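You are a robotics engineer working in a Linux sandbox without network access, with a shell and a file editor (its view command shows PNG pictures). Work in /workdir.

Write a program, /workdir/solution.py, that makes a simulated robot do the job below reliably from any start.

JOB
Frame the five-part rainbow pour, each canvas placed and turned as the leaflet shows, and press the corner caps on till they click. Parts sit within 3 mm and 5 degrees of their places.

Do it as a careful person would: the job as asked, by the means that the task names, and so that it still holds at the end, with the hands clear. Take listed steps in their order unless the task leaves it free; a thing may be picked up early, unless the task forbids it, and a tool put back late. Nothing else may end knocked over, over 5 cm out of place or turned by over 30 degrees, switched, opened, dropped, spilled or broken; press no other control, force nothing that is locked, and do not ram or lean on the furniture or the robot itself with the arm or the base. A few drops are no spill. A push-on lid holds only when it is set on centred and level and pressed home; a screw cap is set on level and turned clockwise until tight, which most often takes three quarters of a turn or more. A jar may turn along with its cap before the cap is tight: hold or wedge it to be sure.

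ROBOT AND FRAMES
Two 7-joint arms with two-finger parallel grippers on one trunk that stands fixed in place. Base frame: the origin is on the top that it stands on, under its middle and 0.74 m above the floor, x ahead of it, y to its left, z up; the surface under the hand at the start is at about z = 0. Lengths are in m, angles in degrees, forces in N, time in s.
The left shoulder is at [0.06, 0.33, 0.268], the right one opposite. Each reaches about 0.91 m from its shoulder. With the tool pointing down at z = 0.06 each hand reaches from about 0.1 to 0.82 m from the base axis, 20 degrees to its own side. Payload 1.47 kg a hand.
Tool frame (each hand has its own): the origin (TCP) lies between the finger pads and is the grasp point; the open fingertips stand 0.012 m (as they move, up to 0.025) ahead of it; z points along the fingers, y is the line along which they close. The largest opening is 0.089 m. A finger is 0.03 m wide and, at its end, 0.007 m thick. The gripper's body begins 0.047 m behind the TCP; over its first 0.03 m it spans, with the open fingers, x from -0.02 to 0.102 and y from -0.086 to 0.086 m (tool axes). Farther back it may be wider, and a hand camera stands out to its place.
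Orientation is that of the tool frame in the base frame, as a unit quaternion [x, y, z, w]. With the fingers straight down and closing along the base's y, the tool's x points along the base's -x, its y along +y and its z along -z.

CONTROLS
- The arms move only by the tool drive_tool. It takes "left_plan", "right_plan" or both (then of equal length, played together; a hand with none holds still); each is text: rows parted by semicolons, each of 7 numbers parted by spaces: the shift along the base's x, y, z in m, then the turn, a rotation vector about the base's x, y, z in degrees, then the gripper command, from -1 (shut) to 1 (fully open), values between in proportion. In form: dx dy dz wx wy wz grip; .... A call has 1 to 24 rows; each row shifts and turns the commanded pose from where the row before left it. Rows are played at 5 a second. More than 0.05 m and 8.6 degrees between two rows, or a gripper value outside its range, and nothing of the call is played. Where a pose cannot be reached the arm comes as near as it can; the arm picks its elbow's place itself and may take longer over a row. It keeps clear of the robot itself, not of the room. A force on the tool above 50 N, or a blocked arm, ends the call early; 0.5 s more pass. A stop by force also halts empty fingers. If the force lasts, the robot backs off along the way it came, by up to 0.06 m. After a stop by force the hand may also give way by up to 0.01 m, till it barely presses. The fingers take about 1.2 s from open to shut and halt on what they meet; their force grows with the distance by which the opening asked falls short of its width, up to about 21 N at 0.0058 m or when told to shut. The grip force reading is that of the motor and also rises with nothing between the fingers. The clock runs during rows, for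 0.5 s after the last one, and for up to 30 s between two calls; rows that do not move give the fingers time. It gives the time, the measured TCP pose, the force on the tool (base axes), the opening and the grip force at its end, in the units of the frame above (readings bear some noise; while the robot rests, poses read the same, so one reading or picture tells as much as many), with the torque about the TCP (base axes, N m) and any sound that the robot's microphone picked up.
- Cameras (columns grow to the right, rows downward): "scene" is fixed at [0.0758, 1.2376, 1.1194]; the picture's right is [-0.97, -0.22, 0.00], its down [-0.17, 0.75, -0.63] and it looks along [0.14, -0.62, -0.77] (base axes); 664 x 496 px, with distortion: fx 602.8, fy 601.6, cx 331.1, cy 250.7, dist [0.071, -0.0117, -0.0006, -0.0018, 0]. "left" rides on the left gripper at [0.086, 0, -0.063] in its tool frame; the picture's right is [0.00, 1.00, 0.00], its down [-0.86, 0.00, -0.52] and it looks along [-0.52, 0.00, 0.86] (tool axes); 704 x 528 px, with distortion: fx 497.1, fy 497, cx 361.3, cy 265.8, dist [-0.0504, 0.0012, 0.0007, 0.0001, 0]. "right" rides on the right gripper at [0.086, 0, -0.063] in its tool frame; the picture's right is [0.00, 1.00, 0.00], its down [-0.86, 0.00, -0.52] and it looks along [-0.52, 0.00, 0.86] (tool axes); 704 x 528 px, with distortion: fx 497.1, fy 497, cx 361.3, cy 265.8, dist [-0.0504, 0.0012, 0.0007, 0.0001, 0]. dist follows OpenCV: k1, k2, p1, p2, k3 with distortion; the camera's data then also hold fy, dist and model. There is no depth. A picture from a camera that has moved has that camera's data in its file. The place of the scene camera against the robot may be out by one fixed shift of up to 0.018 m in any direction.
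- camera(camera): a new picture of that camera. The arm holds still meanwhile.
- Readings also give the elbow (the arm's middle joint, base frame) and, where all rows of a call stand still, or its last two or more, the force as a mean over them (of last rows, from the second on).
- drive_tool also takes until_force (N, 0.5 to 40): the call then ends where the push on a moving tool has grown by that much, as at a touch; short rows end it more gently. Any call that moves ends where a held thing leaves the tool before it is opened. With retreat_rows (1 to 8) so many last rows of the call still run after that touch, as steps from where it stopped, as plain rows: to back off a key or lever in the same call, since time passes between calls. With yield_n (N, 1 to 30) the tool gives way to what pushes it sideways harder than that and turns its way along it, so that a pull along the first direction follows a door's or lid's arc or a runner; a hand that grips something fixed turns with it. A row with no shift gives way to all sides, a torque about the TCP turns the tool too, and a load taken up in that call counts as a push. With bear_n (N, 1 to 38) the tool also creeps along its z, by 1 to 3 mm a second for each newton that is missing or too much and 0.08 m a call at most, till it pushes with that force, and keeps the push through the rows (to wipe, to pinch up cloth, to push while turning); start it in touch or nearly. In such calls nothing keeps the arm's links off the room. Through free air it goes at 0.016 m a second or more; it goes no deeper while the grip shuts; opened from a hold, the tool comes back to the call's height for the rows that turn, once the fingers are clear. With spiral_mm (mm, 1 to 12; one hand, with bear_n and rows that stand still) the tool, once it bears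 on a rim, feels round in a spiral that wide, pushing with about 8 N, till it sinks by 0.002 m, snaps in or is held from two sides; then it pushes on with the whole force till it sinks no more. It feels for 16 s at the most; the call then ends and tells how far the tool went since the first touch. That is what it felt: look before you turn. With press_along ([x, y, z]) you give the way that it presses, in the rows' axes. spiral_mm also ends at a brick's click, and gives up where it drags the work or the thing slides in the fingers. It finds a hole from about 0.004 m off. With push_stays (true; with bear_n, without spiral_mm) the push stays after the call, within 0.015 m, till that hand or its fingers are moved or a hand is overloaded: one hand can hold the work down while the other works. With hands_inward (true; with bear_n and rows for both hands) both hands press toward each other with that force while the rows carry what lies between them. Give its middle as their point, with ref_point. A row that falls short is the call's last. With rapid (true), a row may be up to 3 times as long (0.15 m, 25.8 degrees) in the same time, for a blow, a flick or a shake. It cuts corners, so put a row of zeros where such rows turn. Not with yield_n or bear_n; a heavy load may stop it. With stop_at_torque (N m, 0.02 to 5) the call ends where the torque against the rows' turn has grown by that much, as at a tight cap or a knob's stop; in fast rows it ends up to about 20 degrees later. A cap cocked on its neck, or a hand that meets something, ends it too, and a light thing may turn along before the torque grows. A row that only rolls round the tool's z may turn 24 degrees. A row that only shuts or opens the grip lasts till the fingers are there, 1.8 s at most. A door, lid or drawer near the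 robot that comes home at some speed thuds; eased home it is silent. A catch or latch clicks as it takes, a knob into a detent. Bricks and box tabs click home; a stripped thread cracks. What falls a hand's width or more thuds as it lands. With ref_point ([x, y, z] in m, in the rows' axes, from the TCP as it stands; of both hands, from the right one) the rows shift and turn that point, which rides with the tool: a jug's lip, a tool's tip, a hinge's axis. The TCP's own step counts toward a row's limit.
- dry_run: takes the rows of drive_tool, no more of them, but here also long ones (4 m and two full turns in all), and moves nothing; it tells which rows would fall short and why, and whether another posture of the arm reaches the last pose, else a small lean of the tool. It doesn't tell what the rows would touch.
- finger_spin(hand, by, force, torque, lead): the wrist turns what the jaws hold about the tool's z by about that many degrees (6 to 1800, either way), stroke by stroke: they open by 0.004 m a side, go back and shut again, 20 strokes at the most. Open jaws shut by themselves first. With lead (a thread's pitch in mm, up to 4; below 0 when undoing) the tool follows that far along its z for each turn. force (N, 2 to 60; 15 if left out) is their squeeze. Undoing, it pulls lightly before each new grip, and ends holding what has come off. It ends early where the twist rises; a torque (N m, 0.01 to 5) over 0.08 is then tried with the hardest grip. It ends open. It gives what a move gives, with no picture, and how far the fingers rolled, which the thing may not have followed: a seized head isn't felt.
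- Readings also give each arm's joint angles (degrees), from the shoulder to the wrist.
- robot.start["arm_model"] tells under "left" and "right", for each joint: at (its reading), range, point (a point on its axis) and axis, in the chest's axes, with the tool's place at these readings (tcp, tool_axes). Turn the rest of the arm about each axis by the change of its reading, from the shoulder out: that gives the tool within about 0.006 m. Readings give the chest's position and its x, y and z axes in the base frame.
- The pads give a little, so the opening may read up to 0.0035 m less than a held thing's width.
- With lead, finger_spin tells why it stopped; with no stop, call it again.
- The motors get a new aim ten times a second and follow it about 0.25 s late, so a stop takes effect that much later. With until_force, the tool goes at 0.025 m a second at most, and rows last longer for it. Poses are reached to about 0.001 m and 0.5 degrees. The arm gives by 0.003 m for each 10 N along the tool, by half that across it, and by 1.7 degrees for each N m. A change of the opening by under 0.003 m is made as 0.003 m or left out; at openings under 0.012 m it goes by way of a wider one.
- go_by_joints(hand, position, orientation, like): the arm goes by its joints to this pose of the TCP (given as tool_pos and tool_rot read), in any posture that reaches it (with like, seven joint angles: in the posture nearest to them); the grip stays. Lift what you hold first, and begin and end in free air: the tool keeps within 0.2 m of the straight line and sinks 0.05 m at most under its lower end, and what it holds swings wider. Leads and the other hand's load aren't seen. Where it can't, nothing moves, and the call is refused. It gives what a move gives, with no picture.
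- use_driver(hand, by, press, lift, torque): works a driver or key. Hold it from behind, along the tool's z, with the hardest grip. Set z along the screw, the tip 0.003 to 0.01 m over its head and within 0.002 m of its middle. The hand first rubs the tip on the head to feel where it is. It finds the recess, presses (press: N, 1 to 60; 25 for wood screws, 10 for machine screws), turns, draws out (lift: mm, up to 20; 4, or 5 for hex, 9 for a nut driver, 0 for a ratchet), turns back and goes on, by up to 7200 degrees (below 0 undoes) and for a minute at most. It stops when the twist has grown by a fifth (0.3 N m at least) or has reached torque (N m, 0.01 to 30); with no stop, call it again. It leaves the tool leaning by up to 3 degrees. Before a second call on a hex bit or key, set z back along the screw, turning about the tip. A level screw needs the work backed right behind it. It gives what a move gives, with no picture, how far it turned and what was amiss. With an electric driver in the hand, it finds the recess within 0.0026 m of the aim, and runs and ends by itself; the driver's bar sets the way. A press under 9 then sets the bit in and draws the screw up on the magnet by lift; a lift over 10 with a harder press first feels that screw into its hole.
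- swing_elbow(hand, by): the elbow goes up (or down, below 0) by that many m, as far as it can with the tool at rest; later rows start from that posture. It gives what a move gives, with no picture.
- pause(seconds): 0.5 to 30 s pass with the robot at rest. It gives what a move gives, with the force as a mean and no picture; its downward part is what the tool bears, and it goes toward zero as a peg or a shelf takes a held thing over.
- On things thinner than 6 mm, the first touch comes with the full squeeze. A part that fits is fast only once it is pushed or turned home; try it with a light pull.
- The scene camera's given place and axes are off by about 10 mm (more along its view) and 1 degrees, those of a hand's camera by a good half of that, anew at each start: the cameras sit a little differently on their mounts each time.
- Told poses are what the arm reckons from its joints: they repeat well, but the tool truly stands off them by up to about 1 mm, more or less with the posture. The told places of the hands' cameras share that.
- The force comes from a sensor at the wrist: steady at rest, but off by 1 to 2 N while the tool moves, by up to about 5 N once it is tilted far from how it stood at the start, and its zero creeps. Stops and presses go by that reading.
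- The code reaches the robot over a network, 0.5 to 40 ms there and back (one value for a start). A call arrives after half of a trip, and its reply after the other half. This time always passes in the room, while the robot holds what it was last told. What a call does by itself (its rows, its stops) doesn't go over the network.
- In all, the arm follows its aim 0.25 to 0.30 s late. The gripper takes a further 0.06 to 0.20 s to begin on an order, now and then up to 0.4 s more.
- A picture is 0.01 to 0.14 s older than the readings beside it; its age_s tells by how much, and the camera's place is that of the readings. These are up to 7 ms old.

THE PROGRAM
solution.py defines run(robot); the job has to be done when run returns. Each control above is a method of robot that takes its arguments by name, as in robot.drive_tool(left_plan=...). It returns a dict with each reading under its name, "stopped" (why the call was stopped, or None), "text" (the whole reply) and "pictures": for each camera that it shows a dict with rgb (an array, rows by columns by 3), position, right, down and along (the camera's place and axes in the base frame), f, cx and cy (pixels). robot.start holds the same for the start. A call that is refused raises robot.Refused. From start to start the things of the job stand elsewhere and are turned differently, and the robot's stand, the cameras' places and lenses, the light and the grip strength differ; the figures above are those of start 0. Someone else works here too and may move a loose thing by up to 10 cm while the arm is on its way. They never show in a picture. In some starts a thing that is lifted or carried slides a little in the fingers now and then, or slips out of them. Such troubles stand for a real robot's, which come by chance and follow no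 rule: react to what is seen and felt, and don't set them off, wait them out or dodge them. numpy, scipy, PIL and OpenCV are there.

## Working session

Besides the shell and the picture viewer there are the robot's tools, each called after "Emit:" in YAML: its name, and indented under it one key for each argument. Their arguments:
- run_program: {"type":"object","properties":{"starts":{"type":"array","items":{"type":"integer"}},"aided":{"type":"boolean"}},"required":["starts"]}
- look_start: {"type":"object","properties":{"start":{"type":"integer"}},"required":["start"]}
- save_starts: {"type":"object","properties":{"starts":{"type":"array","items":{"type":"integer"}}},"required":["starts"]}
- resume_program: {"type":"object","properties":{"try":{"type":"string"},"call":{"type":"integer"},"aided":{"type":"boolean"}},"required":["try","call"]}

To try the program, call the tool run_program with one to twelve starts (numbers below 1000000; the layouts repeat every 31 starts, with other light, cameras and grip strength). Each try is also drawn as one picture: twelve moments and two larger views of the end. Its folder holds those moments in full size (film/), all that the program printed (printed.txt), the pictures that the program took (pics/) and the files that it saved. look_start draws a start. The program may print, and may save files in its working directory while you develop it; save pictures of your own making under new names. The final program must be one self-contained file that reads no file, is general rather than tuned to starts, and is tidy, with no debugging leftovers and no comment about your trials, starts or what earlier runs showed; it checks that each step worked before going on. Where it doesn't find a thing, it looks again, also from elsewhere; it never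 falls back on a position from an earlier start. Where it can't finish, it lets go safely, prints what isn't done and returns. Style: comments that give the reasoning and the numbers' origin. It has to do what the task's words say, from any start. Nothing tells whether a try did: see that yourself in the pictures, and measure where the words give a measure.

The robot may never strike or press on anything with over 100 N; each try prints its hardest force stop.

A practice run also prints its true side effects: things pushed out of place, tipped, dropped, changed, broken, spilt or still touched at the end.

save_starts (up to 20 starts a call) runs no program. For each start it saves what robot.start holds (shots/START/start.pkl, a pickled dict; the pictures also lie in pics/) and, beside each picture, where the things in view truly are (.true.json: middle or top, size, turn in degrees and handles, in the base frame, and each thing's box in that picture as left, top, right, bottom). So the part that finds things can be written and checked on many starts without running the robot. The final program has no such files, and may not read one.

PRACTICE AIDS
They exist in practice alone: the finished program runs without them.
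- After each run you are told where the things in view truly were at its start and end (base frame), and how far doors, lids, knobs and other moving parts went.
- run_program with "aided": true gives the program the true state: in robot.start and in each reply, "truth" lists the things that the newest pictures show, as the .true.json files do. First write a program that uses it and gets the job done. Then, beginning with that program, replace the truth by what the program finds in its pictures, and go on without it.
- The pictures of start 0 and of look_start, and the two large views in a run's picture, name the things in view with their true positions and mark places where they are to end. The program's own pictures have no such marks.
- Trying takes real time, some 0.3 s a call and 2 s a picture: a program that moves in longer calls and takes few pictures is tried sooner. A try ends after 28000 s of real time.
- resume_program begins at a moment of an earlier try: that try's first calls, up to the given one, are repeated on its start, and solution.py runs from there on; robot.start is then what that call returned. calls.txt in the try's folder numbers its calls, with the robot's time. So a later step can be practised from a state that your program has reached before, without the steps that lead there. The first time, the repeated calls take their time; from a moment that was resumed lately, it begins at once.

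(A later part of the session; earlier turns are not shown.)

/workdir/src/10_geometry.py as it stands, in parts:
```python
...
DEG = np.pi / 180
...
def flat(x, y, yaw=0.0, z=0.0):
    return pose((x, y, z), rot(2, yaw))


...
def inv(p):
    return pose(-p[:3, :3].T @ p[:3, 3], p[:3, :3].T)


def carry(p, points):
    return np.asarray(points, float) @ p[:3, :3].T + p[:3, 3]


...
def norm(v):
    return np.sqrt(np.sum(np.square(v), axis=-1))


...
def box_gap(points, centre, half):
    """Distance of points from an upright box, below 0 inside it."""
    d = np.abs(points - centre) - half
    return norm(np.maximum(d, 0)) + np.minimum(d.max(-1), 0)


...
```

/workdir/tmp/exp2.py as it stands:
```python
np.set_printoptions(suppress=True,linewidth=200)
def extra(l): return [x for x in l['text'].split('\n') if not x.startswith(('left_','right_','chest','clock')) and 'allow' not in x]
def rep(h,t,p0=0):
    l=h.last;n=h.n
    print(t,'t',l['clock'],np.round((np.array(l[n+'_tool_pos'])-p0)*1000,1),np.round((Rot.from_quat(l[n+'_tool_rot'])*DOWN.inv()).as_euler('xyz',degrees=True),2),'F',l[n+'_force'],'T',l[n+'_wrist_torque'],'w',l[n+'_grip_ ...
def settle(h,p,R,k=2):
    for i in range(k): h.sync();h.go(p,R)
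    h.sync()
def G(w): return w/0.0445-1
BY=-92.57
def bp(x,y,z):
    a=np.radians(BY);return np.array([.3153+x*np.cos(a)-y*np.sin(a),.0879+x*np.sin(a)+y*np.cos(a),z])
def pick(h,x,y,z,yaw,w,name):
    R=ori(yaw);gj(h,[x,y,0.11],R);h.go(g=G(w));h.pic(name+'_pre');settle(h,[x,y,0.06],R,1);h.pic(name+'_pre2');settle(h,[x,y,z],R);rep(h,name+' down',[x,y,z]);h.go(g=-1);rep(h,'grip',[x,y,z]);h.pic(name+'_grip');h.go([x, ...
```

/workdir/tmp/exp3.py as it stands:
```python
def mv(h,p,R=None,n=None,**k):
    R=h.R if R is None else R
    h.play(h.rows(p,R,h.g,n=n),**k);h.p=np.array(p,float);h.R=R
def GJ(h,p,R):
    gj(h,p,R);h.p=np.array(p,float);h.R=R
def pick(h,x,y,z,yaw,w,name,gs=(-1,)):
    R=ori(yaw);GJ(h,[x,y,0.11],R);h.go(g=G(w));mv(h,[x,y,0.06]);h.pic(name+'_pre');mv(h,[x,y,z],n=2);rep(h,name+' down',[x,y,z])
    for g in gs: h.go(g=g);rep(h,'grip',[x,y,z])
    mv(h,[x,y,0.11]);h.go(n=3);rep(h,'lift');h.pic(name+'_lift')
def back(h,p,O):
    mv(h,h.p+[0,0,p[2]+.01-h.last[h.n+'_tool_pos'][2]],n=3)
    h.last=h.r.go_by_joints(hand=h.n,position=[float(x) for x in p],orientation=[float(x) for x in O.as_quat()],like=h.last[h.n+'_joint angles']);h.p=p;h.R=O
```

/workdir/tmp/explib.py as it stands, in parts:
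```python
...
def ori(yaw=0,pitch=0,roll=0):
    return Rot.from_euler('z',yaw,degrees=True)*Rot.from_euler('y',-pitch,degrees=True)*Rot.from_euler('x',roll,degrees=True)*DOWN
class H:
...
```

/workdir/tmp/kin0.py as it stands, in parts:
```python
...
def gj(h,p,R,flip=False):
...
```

Emit:
run_program:
  starts: [2]
  aided: true

```text
start 2: the program ran to its end; ended at 66 s after 55 calls; force stops 0; side effects: none; picture: runs/009_start2/film.png
truly, at the start (base frame, m): frame backboard middle [0.316, 0.088, 0.02], turned -93.0 degrees; red mini canvas middle [0.459, -0.406, 0.008], turned -90.0 degrees; yellow mini canvas middle [0.353, 0.397, 0.008], turned -36.0 degrees; green mini canvas middle [0.288, -0.259, 0.008], turned 41.0 degrees; blue mini canvas middle [0.425, 0.53, 0.008], turned -94.0 degrees; purple mini canvas middle [0.503, 0.387, 0.008], turned -58.0 degrees; long frame rail middle [0.435, 0.1, 0.01], turned -90.0 degrees; short frame rail middle [0.262, 0.561, 0.01], turned -159.0 degrees; long frame rail middle [0.526, 0.067, 0.01], turned -90.0 degrees; short frame rail middle [0.144, 0.035, 0.01], turned 49.0 degrees; corner cap middle [0.368, -0.184, 0.008], turned 107.0 degrees; corner cap middle [0.616, -0.218, 0.008], turned 159.0 degrees; corner cap middle [0.035, -0.116, 0.008], turned -90.0 degrees; corner cap middle [0.516, -0.208, 0.008], turned 79.0 degrees; frame leaflet middle [0.697, 0.119, 0.133], turned -89.0 degrees
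truly, at the end (base frame, m): frame backboard middle [0.214, 0.058, 0.02], turned -83.0 degrees; red mini canvas middle [0.459, -0.406, 0.008], turned -90.0 degrees; yellow mini canvas middle [0.353, 0.397, 0.008], turned -36.0 degrees; green mini canvas middle [0.288, -0.259, 0.008], turned 41.0 degrees; purple mini canvas middle [0.503, 0.387, 0.008], turned -58.0 degrees; long frame rail middle [0.435, 0.1, 0.01], turned -90.0 degrees; short frame rail middle [0.262, 0.561, 0.01], turned -159.0 degrees; long frame rail middle [0.526, 0.067, 0.01], turned -90.0 degrees; short frame rail middle [0.301, -0.5, 0.01], turned 60.0 degrees; corner cap middle [0.368, -0.184, 0.008], turned 107.0 degrees; corner cap middle [0.616, -0.218, 0.008], turned 159.0 degrees; corner cap middle [0.035, -0.116, 0.008], turned -90.0 degrees; corner cap middle [0.516, -0.208, 0.008], turned 79.0 degrees; frame leaflet middle [0.697, 0.119, 0.133], turned -89.0 degrees
40. -92.] [ 0.2  0.1 -0.5 -0.1  0.2  0.1 -0.4] None []
gj 2.2s [-1.3  1.2 -0.2] [-0.1 -0.2  0. ] [  47.   13.   12.  122.   -4.   45. -116.] [ 0.8  0.1 -0.6 -0.1 -0.3  0.   0.4] None []
block t 26.2 [315.2  87.6  37.5] [-0.    0.11 -2.52] F [-1.4, -1.7, 0.5] T [-0.07, 0.03, 0.06] w 0.0283 28.5 []
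board lift t 28.2 [315.4  87.5  42. ] [-0.    0.11 -2.52] F [0.1, -0.2, -5.1] T [0.03, 0.01, -0.01] w 0.0283 28.0 []
STOP stopped in row 6 (right hand): the held thing left the tool; the commanded pose is now the measured one
moved t 31.4 [215.1  57.5  43.9] [-0.11  0.01  7.34] F [-0.5, -0.4, 0.4] T [0.06, -0.07, 0.02] w 0.0 23.0 []
gj 1.0s [-0.6 -0.3  0. ] [-0.1  0.  -0.2] [  50.    3.   18.  138.   -2.   38. -108.] [-1.3  0.1  1.3  0.  -0.2  0.1  0.5] None []
STOP stopped in row 8 (right hand): the force on the tool changed by as much as was asked; the commanded pose now lies on the row's line, as far along as the tool got
block t 41.7 [215.4  57.9  43.5] [-0.11 -0.   -2.64] F [0.4, 0.0, 0.2] T [0.01, 0.07, -0.01] w 0.0 22.3 []
block t 43.5 [215.5  58.2  43.4] [ 0.    0.   -2.64] F [-0.6, -1.7, 5.3] T [0.02, 0.05, -0.01] w 0.0 22.4 []
block t 45.2 [215.5  58.2  43.4] [-0.11 -0.   -2.64] F [-1.4, -4.7, 11.0] T [-0.05, 0.13, -0.01] w 0.0 22.1 []
gj 1.0s [ 0.6 -0.   0. ] [-0.1 -0.1 -0.1] [  58.    7.    3.  133.   -1.   40. -116.] [-2.8  0.2  2.8 -0.2 -0.8  0.1  0.7] None []
STOP stopped in row 8 (right hand): the force on the tool changed by as much as was asked; the commanded pose now lies on the row's line, as far along as the tool got
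board t 51.2 [275.4  58.   35.6] [ 0.01 -0.23 -2.75] F [0.2, -0.5, 0.1] T [0.07, 0.03, 0.0] w 0.0 22.8 []
board t 53.0 [275.5  58.1  35.4] [ 0.   -0.11 -2.75] F [-0.9, -2.1, 4.5] T [0.04, 0.04, 0.01] w 0.0 21.8 []
board t 54.7 [275.5  58.2  35.4] [-0.11 -0.12 -2.75] F [-2.2, -4.5, 9.7] T [-0.03, 0.08, 0.01] w 0.0 22.1 []
gj 1.3s [-0.3  0.   0.3] [-0.  -0.1 -0.2] [  39.    4.    3.  137.   -0.   39. -136.] [ 2.8 -0.1 -2.7  0.1  0.2 -0.1  0. ] None []
STOP stopped in row 8 (right hand): the force on the tool changed by as much as was asked; the commanded pose now lies on the row's line, as far along as the tool got
table t 61.2 [379.5 -50.1  24.7] [ 0.   -0.11 -2.75] F [0.0, -0.1, 0.0] T [0.02, -0.01, 0.0] w 0.0 22.4 []
table t 62.9 [379.5 -50.1  24.6] [-0.11 -0.   -2.75] F [-1.4, -1.8, 4.8] T [0.03, 0.08, 0.01] w 0.0 22.9 []
table t 64.7 [379.5 -50.   24.6] [-0.11 -0.   -2.75] F [-3.6, -3.5, 9.7] T [0.02, 0.07, 0.01] w 0.0 22.8 []
```

```bash
cd /workdir
cat tmp/explib.py tmp/kin0.py tmp/exp2.py tmp/exp3.py > solution.py; cat >> solution.py <<'E'
a=np.arctan2(0.5172,0.8559)
M=np.array([[0,1,0],[-np.cos(a),0,-np.sin(a)],[-np.sin(a),0,np.cos(a)]]).T
def ye(h):
    p=h.r.camera(camera=h.n)['pictures'][h.n];R=Rot.from_matrix(np.array([p['right'],p['down'],p['along']]).T@M.T)
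    return '%.2f'%(R*h.R.inv()).as_rotvec(degrees=True)[2]
def e(h): return ','.join('%d'%round(x) for x in (h.last[h.n+'_tool_pos']-h.p)*1e4)
def run(robot):
    R=H(robot,'right');L=H(robot,'left');gj(L,[.3,.5,.2],ori(120))
    p=bp(0,.075,.12);Z=np.array([0,0,.001]);X=np.array([.001,0,0])
    GJ(R,p,ori(BY))
    for kw in ({},{'rapid':True}):
      for d in (1.1*X,1.6*X,2.3*X,3.3*X,1.2*Z,2.3*Z,5.3*Z):
        o=[]
        for s in (1,1,-1,-1):
            mv(R,R.p+s*d,n=1,**kw);u=e(R);R.last=robot.pause(seconds=.5);o.append(u+'>'+e(R))
        print(kw,d*1000,' | '.join(o))
    y=BY
    for kw in ({},{'rapid':True}):
      for d in (.6,.8,1.1,1.3,1.7,2.2,3.1):
        o=[]
        for s in (1,1,-1,-1):
            y+=s*d;mv(R,R.p,ori(y),n=1,**kw);R.last=robot.pause(seconds=.5);o.append(ye(R)+' '+e(R))
        print(kw,d,' | '.join(o))
    o=[]
    for i in range(8):
        P=p+(i%2)*3*Z+.1*i*X;O=ori(BY+.1*i);R.last=robot.go_by_joints(hand='right',position=list(P),orientation=list(O.as_quat()),like=R.last['right_joint angles']);R.p=P;R.R=O;u=e(R);R.last=robot.pause(seconds=.5);o.append(u+'>'+e(R)+' '+ye(R))
    print(' | '.join(o))
E
```

```text
(no output)
```

Emit:
run_program:
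  starts: [2]
  aided: true

```text
start 2: the program ran to its end; ended at 220 s after 306 calls; force stops 0; side effects: none; picture: runs/010_start2/film.png
truly, at the start (base frame, m): frame backboard middle [0.316, 0.088, 0.02], turned -93.0 degrees; red mini canvas middle [0.459, -0.406, 0.008], turned -90.0 degrees; yellow mini canvas middle [0.353, 0.397, 0.008], turned -36.0 degrees; green mini canvas middle [0.288, -0.259, 0.008], turned 41.0 degrees; blue mini canvas middle [0.425, 0.53, 0.008], turned -94.0 degrees; purple mini canvas middle [0.503, 0.387, 0.008], turned -58.0 degrees; long frame rail middle [0.435, 0.1, 0.01], turned -90.0 degrees; short frame rail middle [0.262, 0.561, 0.01], turned -159.0 degrees; long frame rail middle [0.526, 0.067, 0.01], turned -90.0 degrees; short frame rail middle [0.144, 0.035, 0.01], turned 49.0 degrees; corner cap middle [0.368, -0.184, 0.008], turned 107.0 degrees; corner cap middle [0.616, -0.218, 0.008], turned 159.0 degrees; corner cap middle [0.035, -0.116, 0.008], turned -90.0 degrees; corner cap middle [0.516, -0.208, 0.008], turned 79.0 degrees; frame leaflet middle [0.697, 0.119, 0.133], turned -89.0 degrees
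truly, at the end (base frame, m): frame backboard middle [0.316, 0.088, 0.02], turned -93.0 degrees; red mini canvas middle [0.459, -0.406, 0.008], turned -90.0 degrees; yellow mini canvas middle [0.353, 0.397, 0.008], turned -36.0 degrees; green mini canvas middle [0.288, -0.259, 0.008], turned 41.0 degrees; purple mini canvas middle [0.503, 0.387, 0.008], turned -58.0 degrees; long frame rail middle [0.435, 0.1, 0.01], turned -90.0 degrees; short frame rail middle [0.262, 0.561, 0.01], turned -159.0 degrees; long frame rail middle [0.526, 0.067, 0.01], turned -90.0 degrees; short frame rail middle [0.144, 0.035, 0.01], turned 49.0 degrees; corner cap middle [0.368, -0.184, 0.008], turned 107.0 degrees; corner cap middle [0.616, -0.218, 0.008], turned 159.0 degrees; corner cap middle [0.035, -0.116, 0.008], turned -90.0 degrees; frame leaflet middle [0.697, 0.119, 0.133], turned -89.0 degrees
[ 39.  19.  14. 112.  -6.  50. -32.] [-0.2  0.1  0.4 -0.1 -0.2 -0.   0.2] None []
{} [1.1 0.  0. ] 2,-3,-4>0,-2,-3 | 4,-2,-4>0,1,-3 | -2,4,-3>-1,3,-4 | 0,-3,-3>0,-4,-3
{} [1.6 0.  0. ] 1,-5,-2>0,-5,0 | -6,3,-5>-6,4,-4 | -1,-4,-3>-1,-5,-4 | 2,0,-4>3,-1,-4
{} [2.3 0.  0. ] 4,0,-6>3,2,-3 | 1,0,-6>3,-1,-5 | -5,5,-4>-3,3,-5 | -3,3,-2>-1,3,-2
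{} [3.3 0.  0. ] 1,-1,0>2,1,3 | -1,-2,3>-3,-1,4 | 0,2,0>1,1,-1 | -2,1,7>-2,-1,5
{} [0.  0.  1.2] -2,1,-1>-2,1,-2 | 0,1,0>0,1,-1 | -1,0,-2>-1,0,-1 | -2,0,1>-2,0,2
{} [0.  0.  2.3] -2,2,1>-3,1,-2 | -3,-2,-5>-2,-2,-7 | -1,0,-4>-2,0,-3 | -3,-1,-1>-2,0,1
{} [0.  0.  5.3] -4,-2,-1>-3,-2,-1 | -2,1,-4>0,1,-4 | 4,3,-3>3,2,-4 | -1,2,0>-2,1,-1
{'rapid': True} [1.1 0.  0. ] 2,-4,-2>1,-3,-1 | -3,3,-3>-3,4,-2 | 1,-1,0>1,-2,-1 | -3,1,-1>-2,0,-2
{'rapid': True} [1.6 0.  0. ] -4,-3,-1>-5,-3,0 | -1,0,-3>-1,1,-1 | 2,6,-4>3,5,-5 | -2,2,-2>-1,1,-2
{'rapid': True} [2.3 0.  0. ] 0,0,-6>0,0,-3 | 1,3,-7>0,4,-5 | 0,4,-2>1,3,-3 | 2,-2,-3>2,-1,-3
{'rapid': True} [3.3 0.  0. ] 0,-3,-3>-1,-2,-2 | 6,0,-3>3,1,-3 | -2,-1,-3>-1,-2,-4 | 3,6,-3>4,4,-5
{'rapid': True} [0.  0.  1.2] 4,3,1>3,2,0 | 2,3,0>2,4,-1 | 2,3,0>2,3,1 | 3,4,2>3,4,3
{'rapid': True} [0.  0.  2.3] 2,2,0>2,1,-1 | 0,0,-2>0,0,-3 | 1,2,-2>1,2,0 | 0,1,1>1,2,3
{'rapid': True} [0.  0.  5.3] 0,-1,-1>0,0,-3 | 1,0,-4>1,1,-4 | -1,3,0>-1,2,0 | 2,3,1>2,3,2
{} 0.6 -0.08 2,3,2 | -0.18 2,3,2 | -0.08 2,4,2 | 0.03 2,4,1
{} 0.8 -0.13 2,4,1 | 0.07 1,4,1 | -0.10 1,5,1 | 0.04 1,5,0
{} 1.1 -0.05 1,5,0 | -0.18 1,5,0 | -0.01 1,5,-1 | 0.09 1,6,-1
{} 1.3 -0.22 1,6,-1 | -0.02 1,6,-2 | 0.14 1,6,-2 | -0.07 1,6,-2
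{} 1.7 -0.11 6,-3,1 | 0.00 6,-3,1 | 0.18 6,-3,0 | 0.08 5,-3,0
{} 2.2 -0.11 5,-3,-1 | 0.03 5,-3,-1 | -0.07 1,8,-5 | -0.01 2,8,-5
{} 3.1 -0.11 3,6,0 | -0.14 3,7,1 | 0.14 4,7,0 | -0.12 3,7,0
{'rapid': True} 0.6 -0.21 4,7,0 | -0.17 4,7,-1 | -0.08 4,7,-1 | 0.01 4,7,-1
{'rapid': True} 0.8 -0.29 -5,0,-2 | 0.07 -5,0,-3 | -0.15 -5,0,-3 | 0.14 -5,0,-3
{'rapid': True} 1.1 0.06 -4,0,-3 | -0.03 -4,0,-4 | 0.06 -4,0,-4 | 0.14 -4,0,-4
{'rapid': True} 1.3 -0.15 -4,0,-4 | 0.06 -4,0,-4 | 0.04 -4,0,-4 | -0.03 -3,0,-5
{'rapid': True} 1.7 -0.22 -3,0,-5 | -0.26 -3,0,-5 | -0.06 -3,0,-6 | 0.12 -3,0,-6
{'rapid': True} 2.2 -0.07 -3,0,-6 | 0.00 -3,2,-1 | -0.02 -3,2,-3 | 0.16 -3,2,-3
{'rapid': True} 3.1 -0.13 -3,2,-3 | -0.22 -3,2,-3 | 0.06 -3,2,-3 | 0.14 -2,2,-4
-3,2,-4>-2,2,-4 0.14 | -4,2,0>-4,1,-2 0.04 | -4,0,-5>-4,1,-3 -0.06 | -4,3,1>-4,2,0 -0.14 | -5,1,-4>-4,3,0 -0.26 | -2,5,-1>-2,5,-1 0.14 | 1,-8,-2>0,-8,-2 0.06 | -1,-4,5>-1,-4,2 -0.07
```

```bash
cd /workdir
cat > tmp/col.py <<'E'
import pickle,json,glob,cv2,numpy as np
exec(open('src/10_geometry.py').read())
np.set_printoptions(precision=2,suppress=True,linewidth=200)
S={};tabs=[]
for s in range(31):
    d=pickle.load(open(f'shots/{s}/start.pkl','rb'))
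    for h in('left','right'):
        p=d['pictures'][h];R=np.array([p['right'],p['down'],p['along']]);im=np.log(cv2.GaussianBlur(p['rgb'].astype('f4'),(0,0),1)+4)
        F=np.stack([im[...,0]-im[...,1],im[...,1]-im[...,2],im.max(2)],2)
        top=F[:330].reshape(-1,3);top=top[top[:,2]>np.percentile(top[:,2],40)]
        H,ea,eb=np.histogram2d(top[:,0],top[:,1],bins=60,range=[[-.3,.3],[-.15,.45]]);H=cv2.GaussianBlur(H,(0,0),1.5);i,j=np.unravel_index(H.argmax(),H.shape)
        k=norm(top[:,:2]-[ea[i],eb[j]])<.04;t=np.median(top[k],0);tabs.append(t);F=F-t
        def samp(P,name):
            c=(P-p['position'])@R.T;c=c[c[:,2]>.05]
            if not len(c):return
            u=cv2.projectPoints(c,np.zeros(3),np.zeros(3),np.array([[p['f'],0,p['cx']],[0,p['fy'],p['cy']],[0,0,1]]),p['dist'])[0][:,0].round().astype(int)
            ok=(abs(c[:,:2]/c[:,2:]).max(1)<.9)&(u[:,0]>0)&(u[:,0]<703)&(u[:,1]>0)&(u[:,1]<520)&~((u[:,1]>320)&((u[:,0]<225)|(u[:,0]>490)))
            S.setdefault(name,[]).append(F[u[ok,1],u[ok,0]])
        th=json.load(open(f'shots/{s}/pics/000_{h}.true.json'))['things'];rg=np.random.default_rng(0)
        U=lambda c,hh,n=200:np.array(c)+rg.uniform(-1,1,(n,3))*hh
        Q=U((.32,.15,0),(.2,.5,0),3000)
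        for o in th:
            T=flat(*o['centre'][:2],o['yaw']*DEG);n=o['name'];Q=Q[box_gap(carry(inv(T),Q),0,np.array(o['size'])/2)>.035]
            if 'canvas' in n:
                samp(carry(T,U((0,-.005,.016),(.015,.012,0))),n.split()[0]);samp(carry(T,U((0,.038,.016),(.015,.002,0))),'white');samp(carry(T,U((0,-.045,.016),(.015,.001,0))),'black')
            if 'rail' in n: samp(carry(T,U((0,0,.01),(o['size'][0]/2-.03,.003,0))),'rail')
            if 'cap' in n: samp(carry(T,U((0,0,.008),(.002,.002,0),30)),'cap')
            if 'backb' in n: samp(carry(T,U((0,.062,.01),(.16,.004,0))),'board');samp(carry(T,U((0,0,.019),(.006,.03,0))),'block')
            if 'leaf' in n: q=U((0,-.1,0),(.2,.35,0));samp(carry(T,np.stack([q[:,0],q[:,1]*.193,.133+q[:,1]*.265],1)),'paper')
        samp(Q[(norm(Q[:,:2]-[.06,.33])>.13)&(norm(Q[:,:2]-[.06,-.33])>.13)],'table')
print('table refs',np.percentile(tabs,[0,10,50,90,100],axis=0).T)
for k,v in S.items():
    v=np.concatenate(v);hue=np.degrees(np.arctan2(v[:,1],v[:,0]));P=lambda x:np.percentile(x,[3,15,50,85,97])
    print(f'{k:7}',len(v),'a',P(v[:,0]),'b',P(v[:,1]),'L',P(v[:,2]),'hue',P((hue+90)%360-90).round(0),'sat',P(norm(v[:,:2])))
E
python3 tmp/col.py
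```

```text
table refs [[0.04 0.05 0.09 0.12 0.17]
 [0.12 0.15 0.17 0.2  0.22]
 [5.06 5.16 5.26 5.38 5.5 ]]
board   3276 a [-0.05 -0.04 -0.04 -0.03 -0.02] b [-0.16 -0.15 -0.14 -0.13 -0.12] L [-1.15 -1.07 -0.97 -0.87 -0.79] hue [250. 253. 256. 259. 262.] sat [0.13 0.14 0.15 0.16 0.16]
block   966 a [0.09 0.1  0.12 0.14 0.15] b [0.13 0.16 0.19 0.24 0.29] L [-0.13 -0.08  0.02  0.07  0.12] hue [55. 57. 59. 61. 62.] sat [0.16 0.19 0.22 0.28 0.32]
red     2475 a [0.64 0.82 1.1  1.22 1.27] b [-0.27 -0.25 -0.2  -0.09  0.08] L [-0.44 -0.29 -0.14 -0.    0.07] hue [-14. -12. -11.  -6.   6.] sat [0.66 0.83 1.12 1.24 1.29]
white   9948 a [-0.72 -0.06 -0.04 -0.03 -0.03] b [-0.14 -0.13 -0.12 -0.11  0.69] L [-0.36  0.05  0.12  0.21  0.27] hue [136. 246. 252. 255. 257.] sat [0.12 0.12 0.13 0.15 1.  ]
black   10513 a [-0.15 -0.03 -0.01  0.1   0.46] b [-0.89 -0.14 -0.09 -0.03  0.21] L [-1.58 -1.41 -1.28 -0.75 -0.35] hue [-88. -74. 244. 263. 268.] sat [0.02 0.06 0.1  0.4  0.99]
yellow  948 a [0.03 0.11 0.17 0.2  0.22] b [0.5  0.74 1.07 1.5  1.69] L [-0.42 -0.22 -0.01  0.17  0.26] hue [78. 80. 82. 83. 87.] sat [0.51 0.76 1.09 1.51 1.71]
green   4069 a [-0.84 -0.8  -0.74 -0.58 -0.46] b [-0.05  0.42  0.69  0.78  0.82] L [-0.74 -0.55 -0.42 -0.27 -0.17] hue [134. 136. 137. 143. 186.] sat [0.54 0.7  1.01 1.12 1.17]
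blue    708 a [-0.67 -0.63 -0.55 -0.43 -0.34] b [-0.81 -0.8  -0.76 -0.69 -0.61] L [-0.33 -0.25 -0.14 -0.02  0.05] hue [229. 231. 234. 239. 241.] sat [0.7  0.83 0.94 1.01 1.03]
purple  1935 a [0.3  0.41 0.51 0.57 0.62] b [-1.22 -1.17 -1.09 -0.94 -0.75] L [-0.54 -0.43 -0.31 -0.19 -0.07] hue [-69. -66. -65. -64. -63.] sat [0.8  1.03 1.2  1.3  1.37]
rail    16726 a [0.07 0.17 0.2  0.23 0.25] b [0.09 0.27 0.3  0.33 0.35] L [-0.61 -0.39 -0.21 -0.07  0.01] hue [49. 53. 56. 59. 61.] sat [0.11 0.33 0.36 0.4  0.43]
cap     2197 a [0.   0.08 0.22 0.26 0.27] b [0.01 0.3  0.87 1.07 1.13] L [-0.52 -0.42 -0.3  -0.1   0.11] hue [55. 70. 76. 78. 88.] sat [0.01 0.31 0.9  1.1  1.16]
table   10651 a [-0.01 -0.    0.    0.    0.01] b [-0.01 -0.01 -0.    0.01  0.02] L [-0.16 -0.08  0.01  0.07  0.13] hue [-83. -55.  89. 222. 263.] sat [0.   0.   0.01 0.01 0.03]
paper   2960 a [-0.13 -0.02 -0.01  0.13  0.25] b [-0.33 -0.08 -0.07  0.06  0.36] L [-1.16 -0.58  0.02  0.15  0.21] hue [-71.  48. 256. 261. 265.] sat [0.05 0.07 0.08 0.29 0.84]
```

```bash
cd /workdir && cat src/10_geometry.py && ls tmp runs src
```

```text
import itertools

import cv2
import numpy as np
from scipy.spatial.transform import Rotation

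MM = 1e-3
DEG = np.pi / 180
UP = np.array([0.0, 0.0, 1.0])


# ---------------------------------------------------------------- geometry
# A pose is a 4 x 4 matrix; lengths are in m and angles in radians.

def rot(axis, angle):
    """Turn about x, y or z (0, 1, 2); an array of angles gives an array of turns."""
    angle = np.asarray(angle, float)
    i, j = ((1, 2), (2, 0), (0, 1))[axis]
    out = np.zeros(angle.shape + (3, 3))
    out[..., axis, axis] = 1
    out[..., i, i] = out[..., j, j] = np.cos(angle)
    out[..., j, i] = np.sin(angle)
    out[..., i, j] = -np.sin(angle)
    return out


def pose(place=(0, 0, 0), turn=None):
    out = np.eye(4)
    out[:3, 3] = place
    if turn is not None:
        out[:3, :3] = turn
    return out


def flat(x, y, yaw=0.0, z=0.0):
    return pose((x, y, z), rot(2, yaw))


def raised(p, by):
    return pose((0, 0, by)) @ p


def inv(p):
    return pose(-p[:3, :3].T @ p[:3, 3], p[:3, :3].T)


def carry(p, points):
    return np.asarray(points, float) @ p[:3, :3].T + p[:3, 3]


def nudge(v):
    """The pose that six numbers stand for: a shift, then a rotation vector."""
    return pose(v[:3], cv2.Rodrigues(np.array(v[3:6], float))[0])


def between(a, b):
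    """Shift and rotation vector, in base axes, that lead from pose a to pose b."""
    turn = Rotation.from_matrix(b[:3, :3] @ a[:3, :3].T).as_rotvec()
    return b[:3, 3] - a[:3, 3], turn


def yaw_of(p):
    return np.arctan2(p[1, 0], p[0, 0])


def tilt_of(p):
    return np.arccos(np.clip(p[2, 2], -1, 1))


def wrap(angle, period=2 * np.pi):
    return (angle + period / 2) % period - period / 2


def norm(v):
    return np.sqrt(np.sum(np.square(v), axis=-1))


def unit(v):
    return v / np.maximum(norm(v), 1e-12)[..., None]


def box_gap(points, centre, half):
    """Distance of points from an upright box, below 0 inside it."""
    d = np.abs(points - centre) - half
    return norm(np.maximum(d, 0)) + np.minimum(d.max(-1), 0)


def box_corners(centre, half):
    return centre + np.array(list(itertools.product((-1, 1), repeat=3))) * half


class Shape:
    """A part as boxes, upright turned pieces and round holes, with its foot at z = 0.

    boxes: (centre, half size, radius of the edges); turned: (x, y, [(radius, z), ...]);
    holes: (x, y, z of the upper face, radius).
    """

    def __init__(self, boxes=(), turned=(), holes=()):
        self.boxes = [(np.array(c, float), np.array(h, float), r) for c, h, r in boxes]
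        self.holes = holes
        ring = np.linspace(0, 2 * np.pi, 72, endpoint=False)
        self.turned = [np.array([(x + r * np.cos(a), y + r * np.sin(a), z)
                                 for r, z in profile for a in ring]) for x, y, profile in turned]
        self.pieces = [box_corners(c, h) for c, h, _ in self.boxes] + self.turned
        corners = np.concatenate(self.pieces)
        self.centre = (corners.max(0) + corners.min(0)) / 2
        self.half = (corners.max(0) - corners.min(0)) / 2

    def hides(self, eye, points, grow=-0.3 * MM):
        """Whether one of the boxes stands between the eye and each point."""
        way = points - eye
        way[np.abs(way) < 1e-9] = 1e-9
        hidden = np.zeros(len(points), bool)
        for centre, half, radius in self.boxes:
            a, b = ((centre + s * (half + grow - radius / 2) - eye) / way for s in (-1, 1))
            enter, leave = np.minimum(a, b).max(1), np.maximum(a, b).min(1)
            hidden |= (enter < leave) & (enter < 1) & (leave > 0)
        return hidden

    def outline(self, eye, step):
        """Points of the outline seen from the eye, and the outward direction at each."""
        found = [self._box_outline(k, eye, step) for k in range(len(self.boxes))]
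        found += [self._turned_outline(v, eye, step / 2) for v in self.turned]
        for x, y, z, radius in self.holes:
            if eye[2] > z:
                a = np.linspace(0, 2 * np.pi, max(12, int(12 * radius / step)), endpoint=False)
                out = np.stack([np.cos(a), np.sin(a), 0 * a], 1)
                points = (x, y, z) + radius * out
                found.append((points, unit(np.cross(np.cross(UP, out), points - eye))))
        points, outward = (np.concatenate(column) for column in zip(*found))
        shown = ~self.hides(eye, points)
        return points[shown], outward[shown]

    def _box_outline(self, index, eye, step):
        centre, half, radius = self.boxes[index]
        found = [(np.zeros((0, 3)),) * 2]
        for k, s, t in itertools.product(range(3), (-1, 1), (-1, 1)):
            along, n1, n2 = np.eye(3)[k], s * np.eye(3)[k - 1], t * np.eye(3)[k - 2]
            middle = centre + (n1 + n2) * half
            if (n1 @ (eye - middle) > 0) == (n2 @ (eye - middle) > 0):
                continue  # an outline edge parts a face that is seen from one that is not
            count = max(2, int(2 * half[k] / step))
            at = ((np.arange(count) + 0.5) / count * 2 - 1) * (half[k] - radius)
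            points = middle + at[:, None] * along
            for other, (c, h, _) in enumerate(self.boxes):
                if other != index:  # a seam with another box is no outline
                    points = points[box_gap(points, c, h) > 0.1 * MM]
            out = unit(np.cross(along, points - eye))
            out *= np.sign(out @ (n1 + n2))[:, None]
            found.append((points + radius * (out - n1 - n2), out))
        return tuple(np.concatenate(column) for column in zip(*found))

    @staticmethod
    def _turned_outline(corners, eye, step):
        look = unit(corners.mean(0) - eye)
        side = unit(np.cross(look, np.eye(3)[np.argmin(np.abs(look))]))
        seen = (corners - eye) @ np.array([side, np.cross(look, side), look]).T
        picture = 1000 * seen[:, :2] / seen[:, 2:]
        hull = cv2.convexHull(picture.astype(np.float32), returnPoints=False)[:, 0]
        hull = np.append(hull, hull[0])
        run = np.append(0, np.cumsum(norm(np.diff(picture[hull], axis=0))))
        count = max(16, int(run[-1] / 1000 * seen[:, 2].mean() / step))
        at = (np.arange(count) + 0.5) / count * run[-1]
        points = np.stack([np.interp(at, run, corners[hull, k]) for k in range(3)], 1)
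        along = np.diff(corners[hull], axis=0)[np.searchsorted(run, at) - 1]
        out = unit(np.cross(along, points - eye))
        return points, out * np.sign(np.sum(out * (points - corners.mean(0)), 1))[:, None]
runs:
003_start1
004_start2
005_start2
006_start2
007_start2
008_start2
009_start2
010_start2

src:
10_geometry.py

tmp:
a.png
b.png
chk.py
col.py
exp2.py
exp3.py
explib.py
kin0.py
leaf.py
measure.py
mont.py
ov.py
pk.py
scenes0.png
scenes12.png
scenes18.png
scenes24.png
scenes30.png
scenes6.png
summ.py
x0.npy
```

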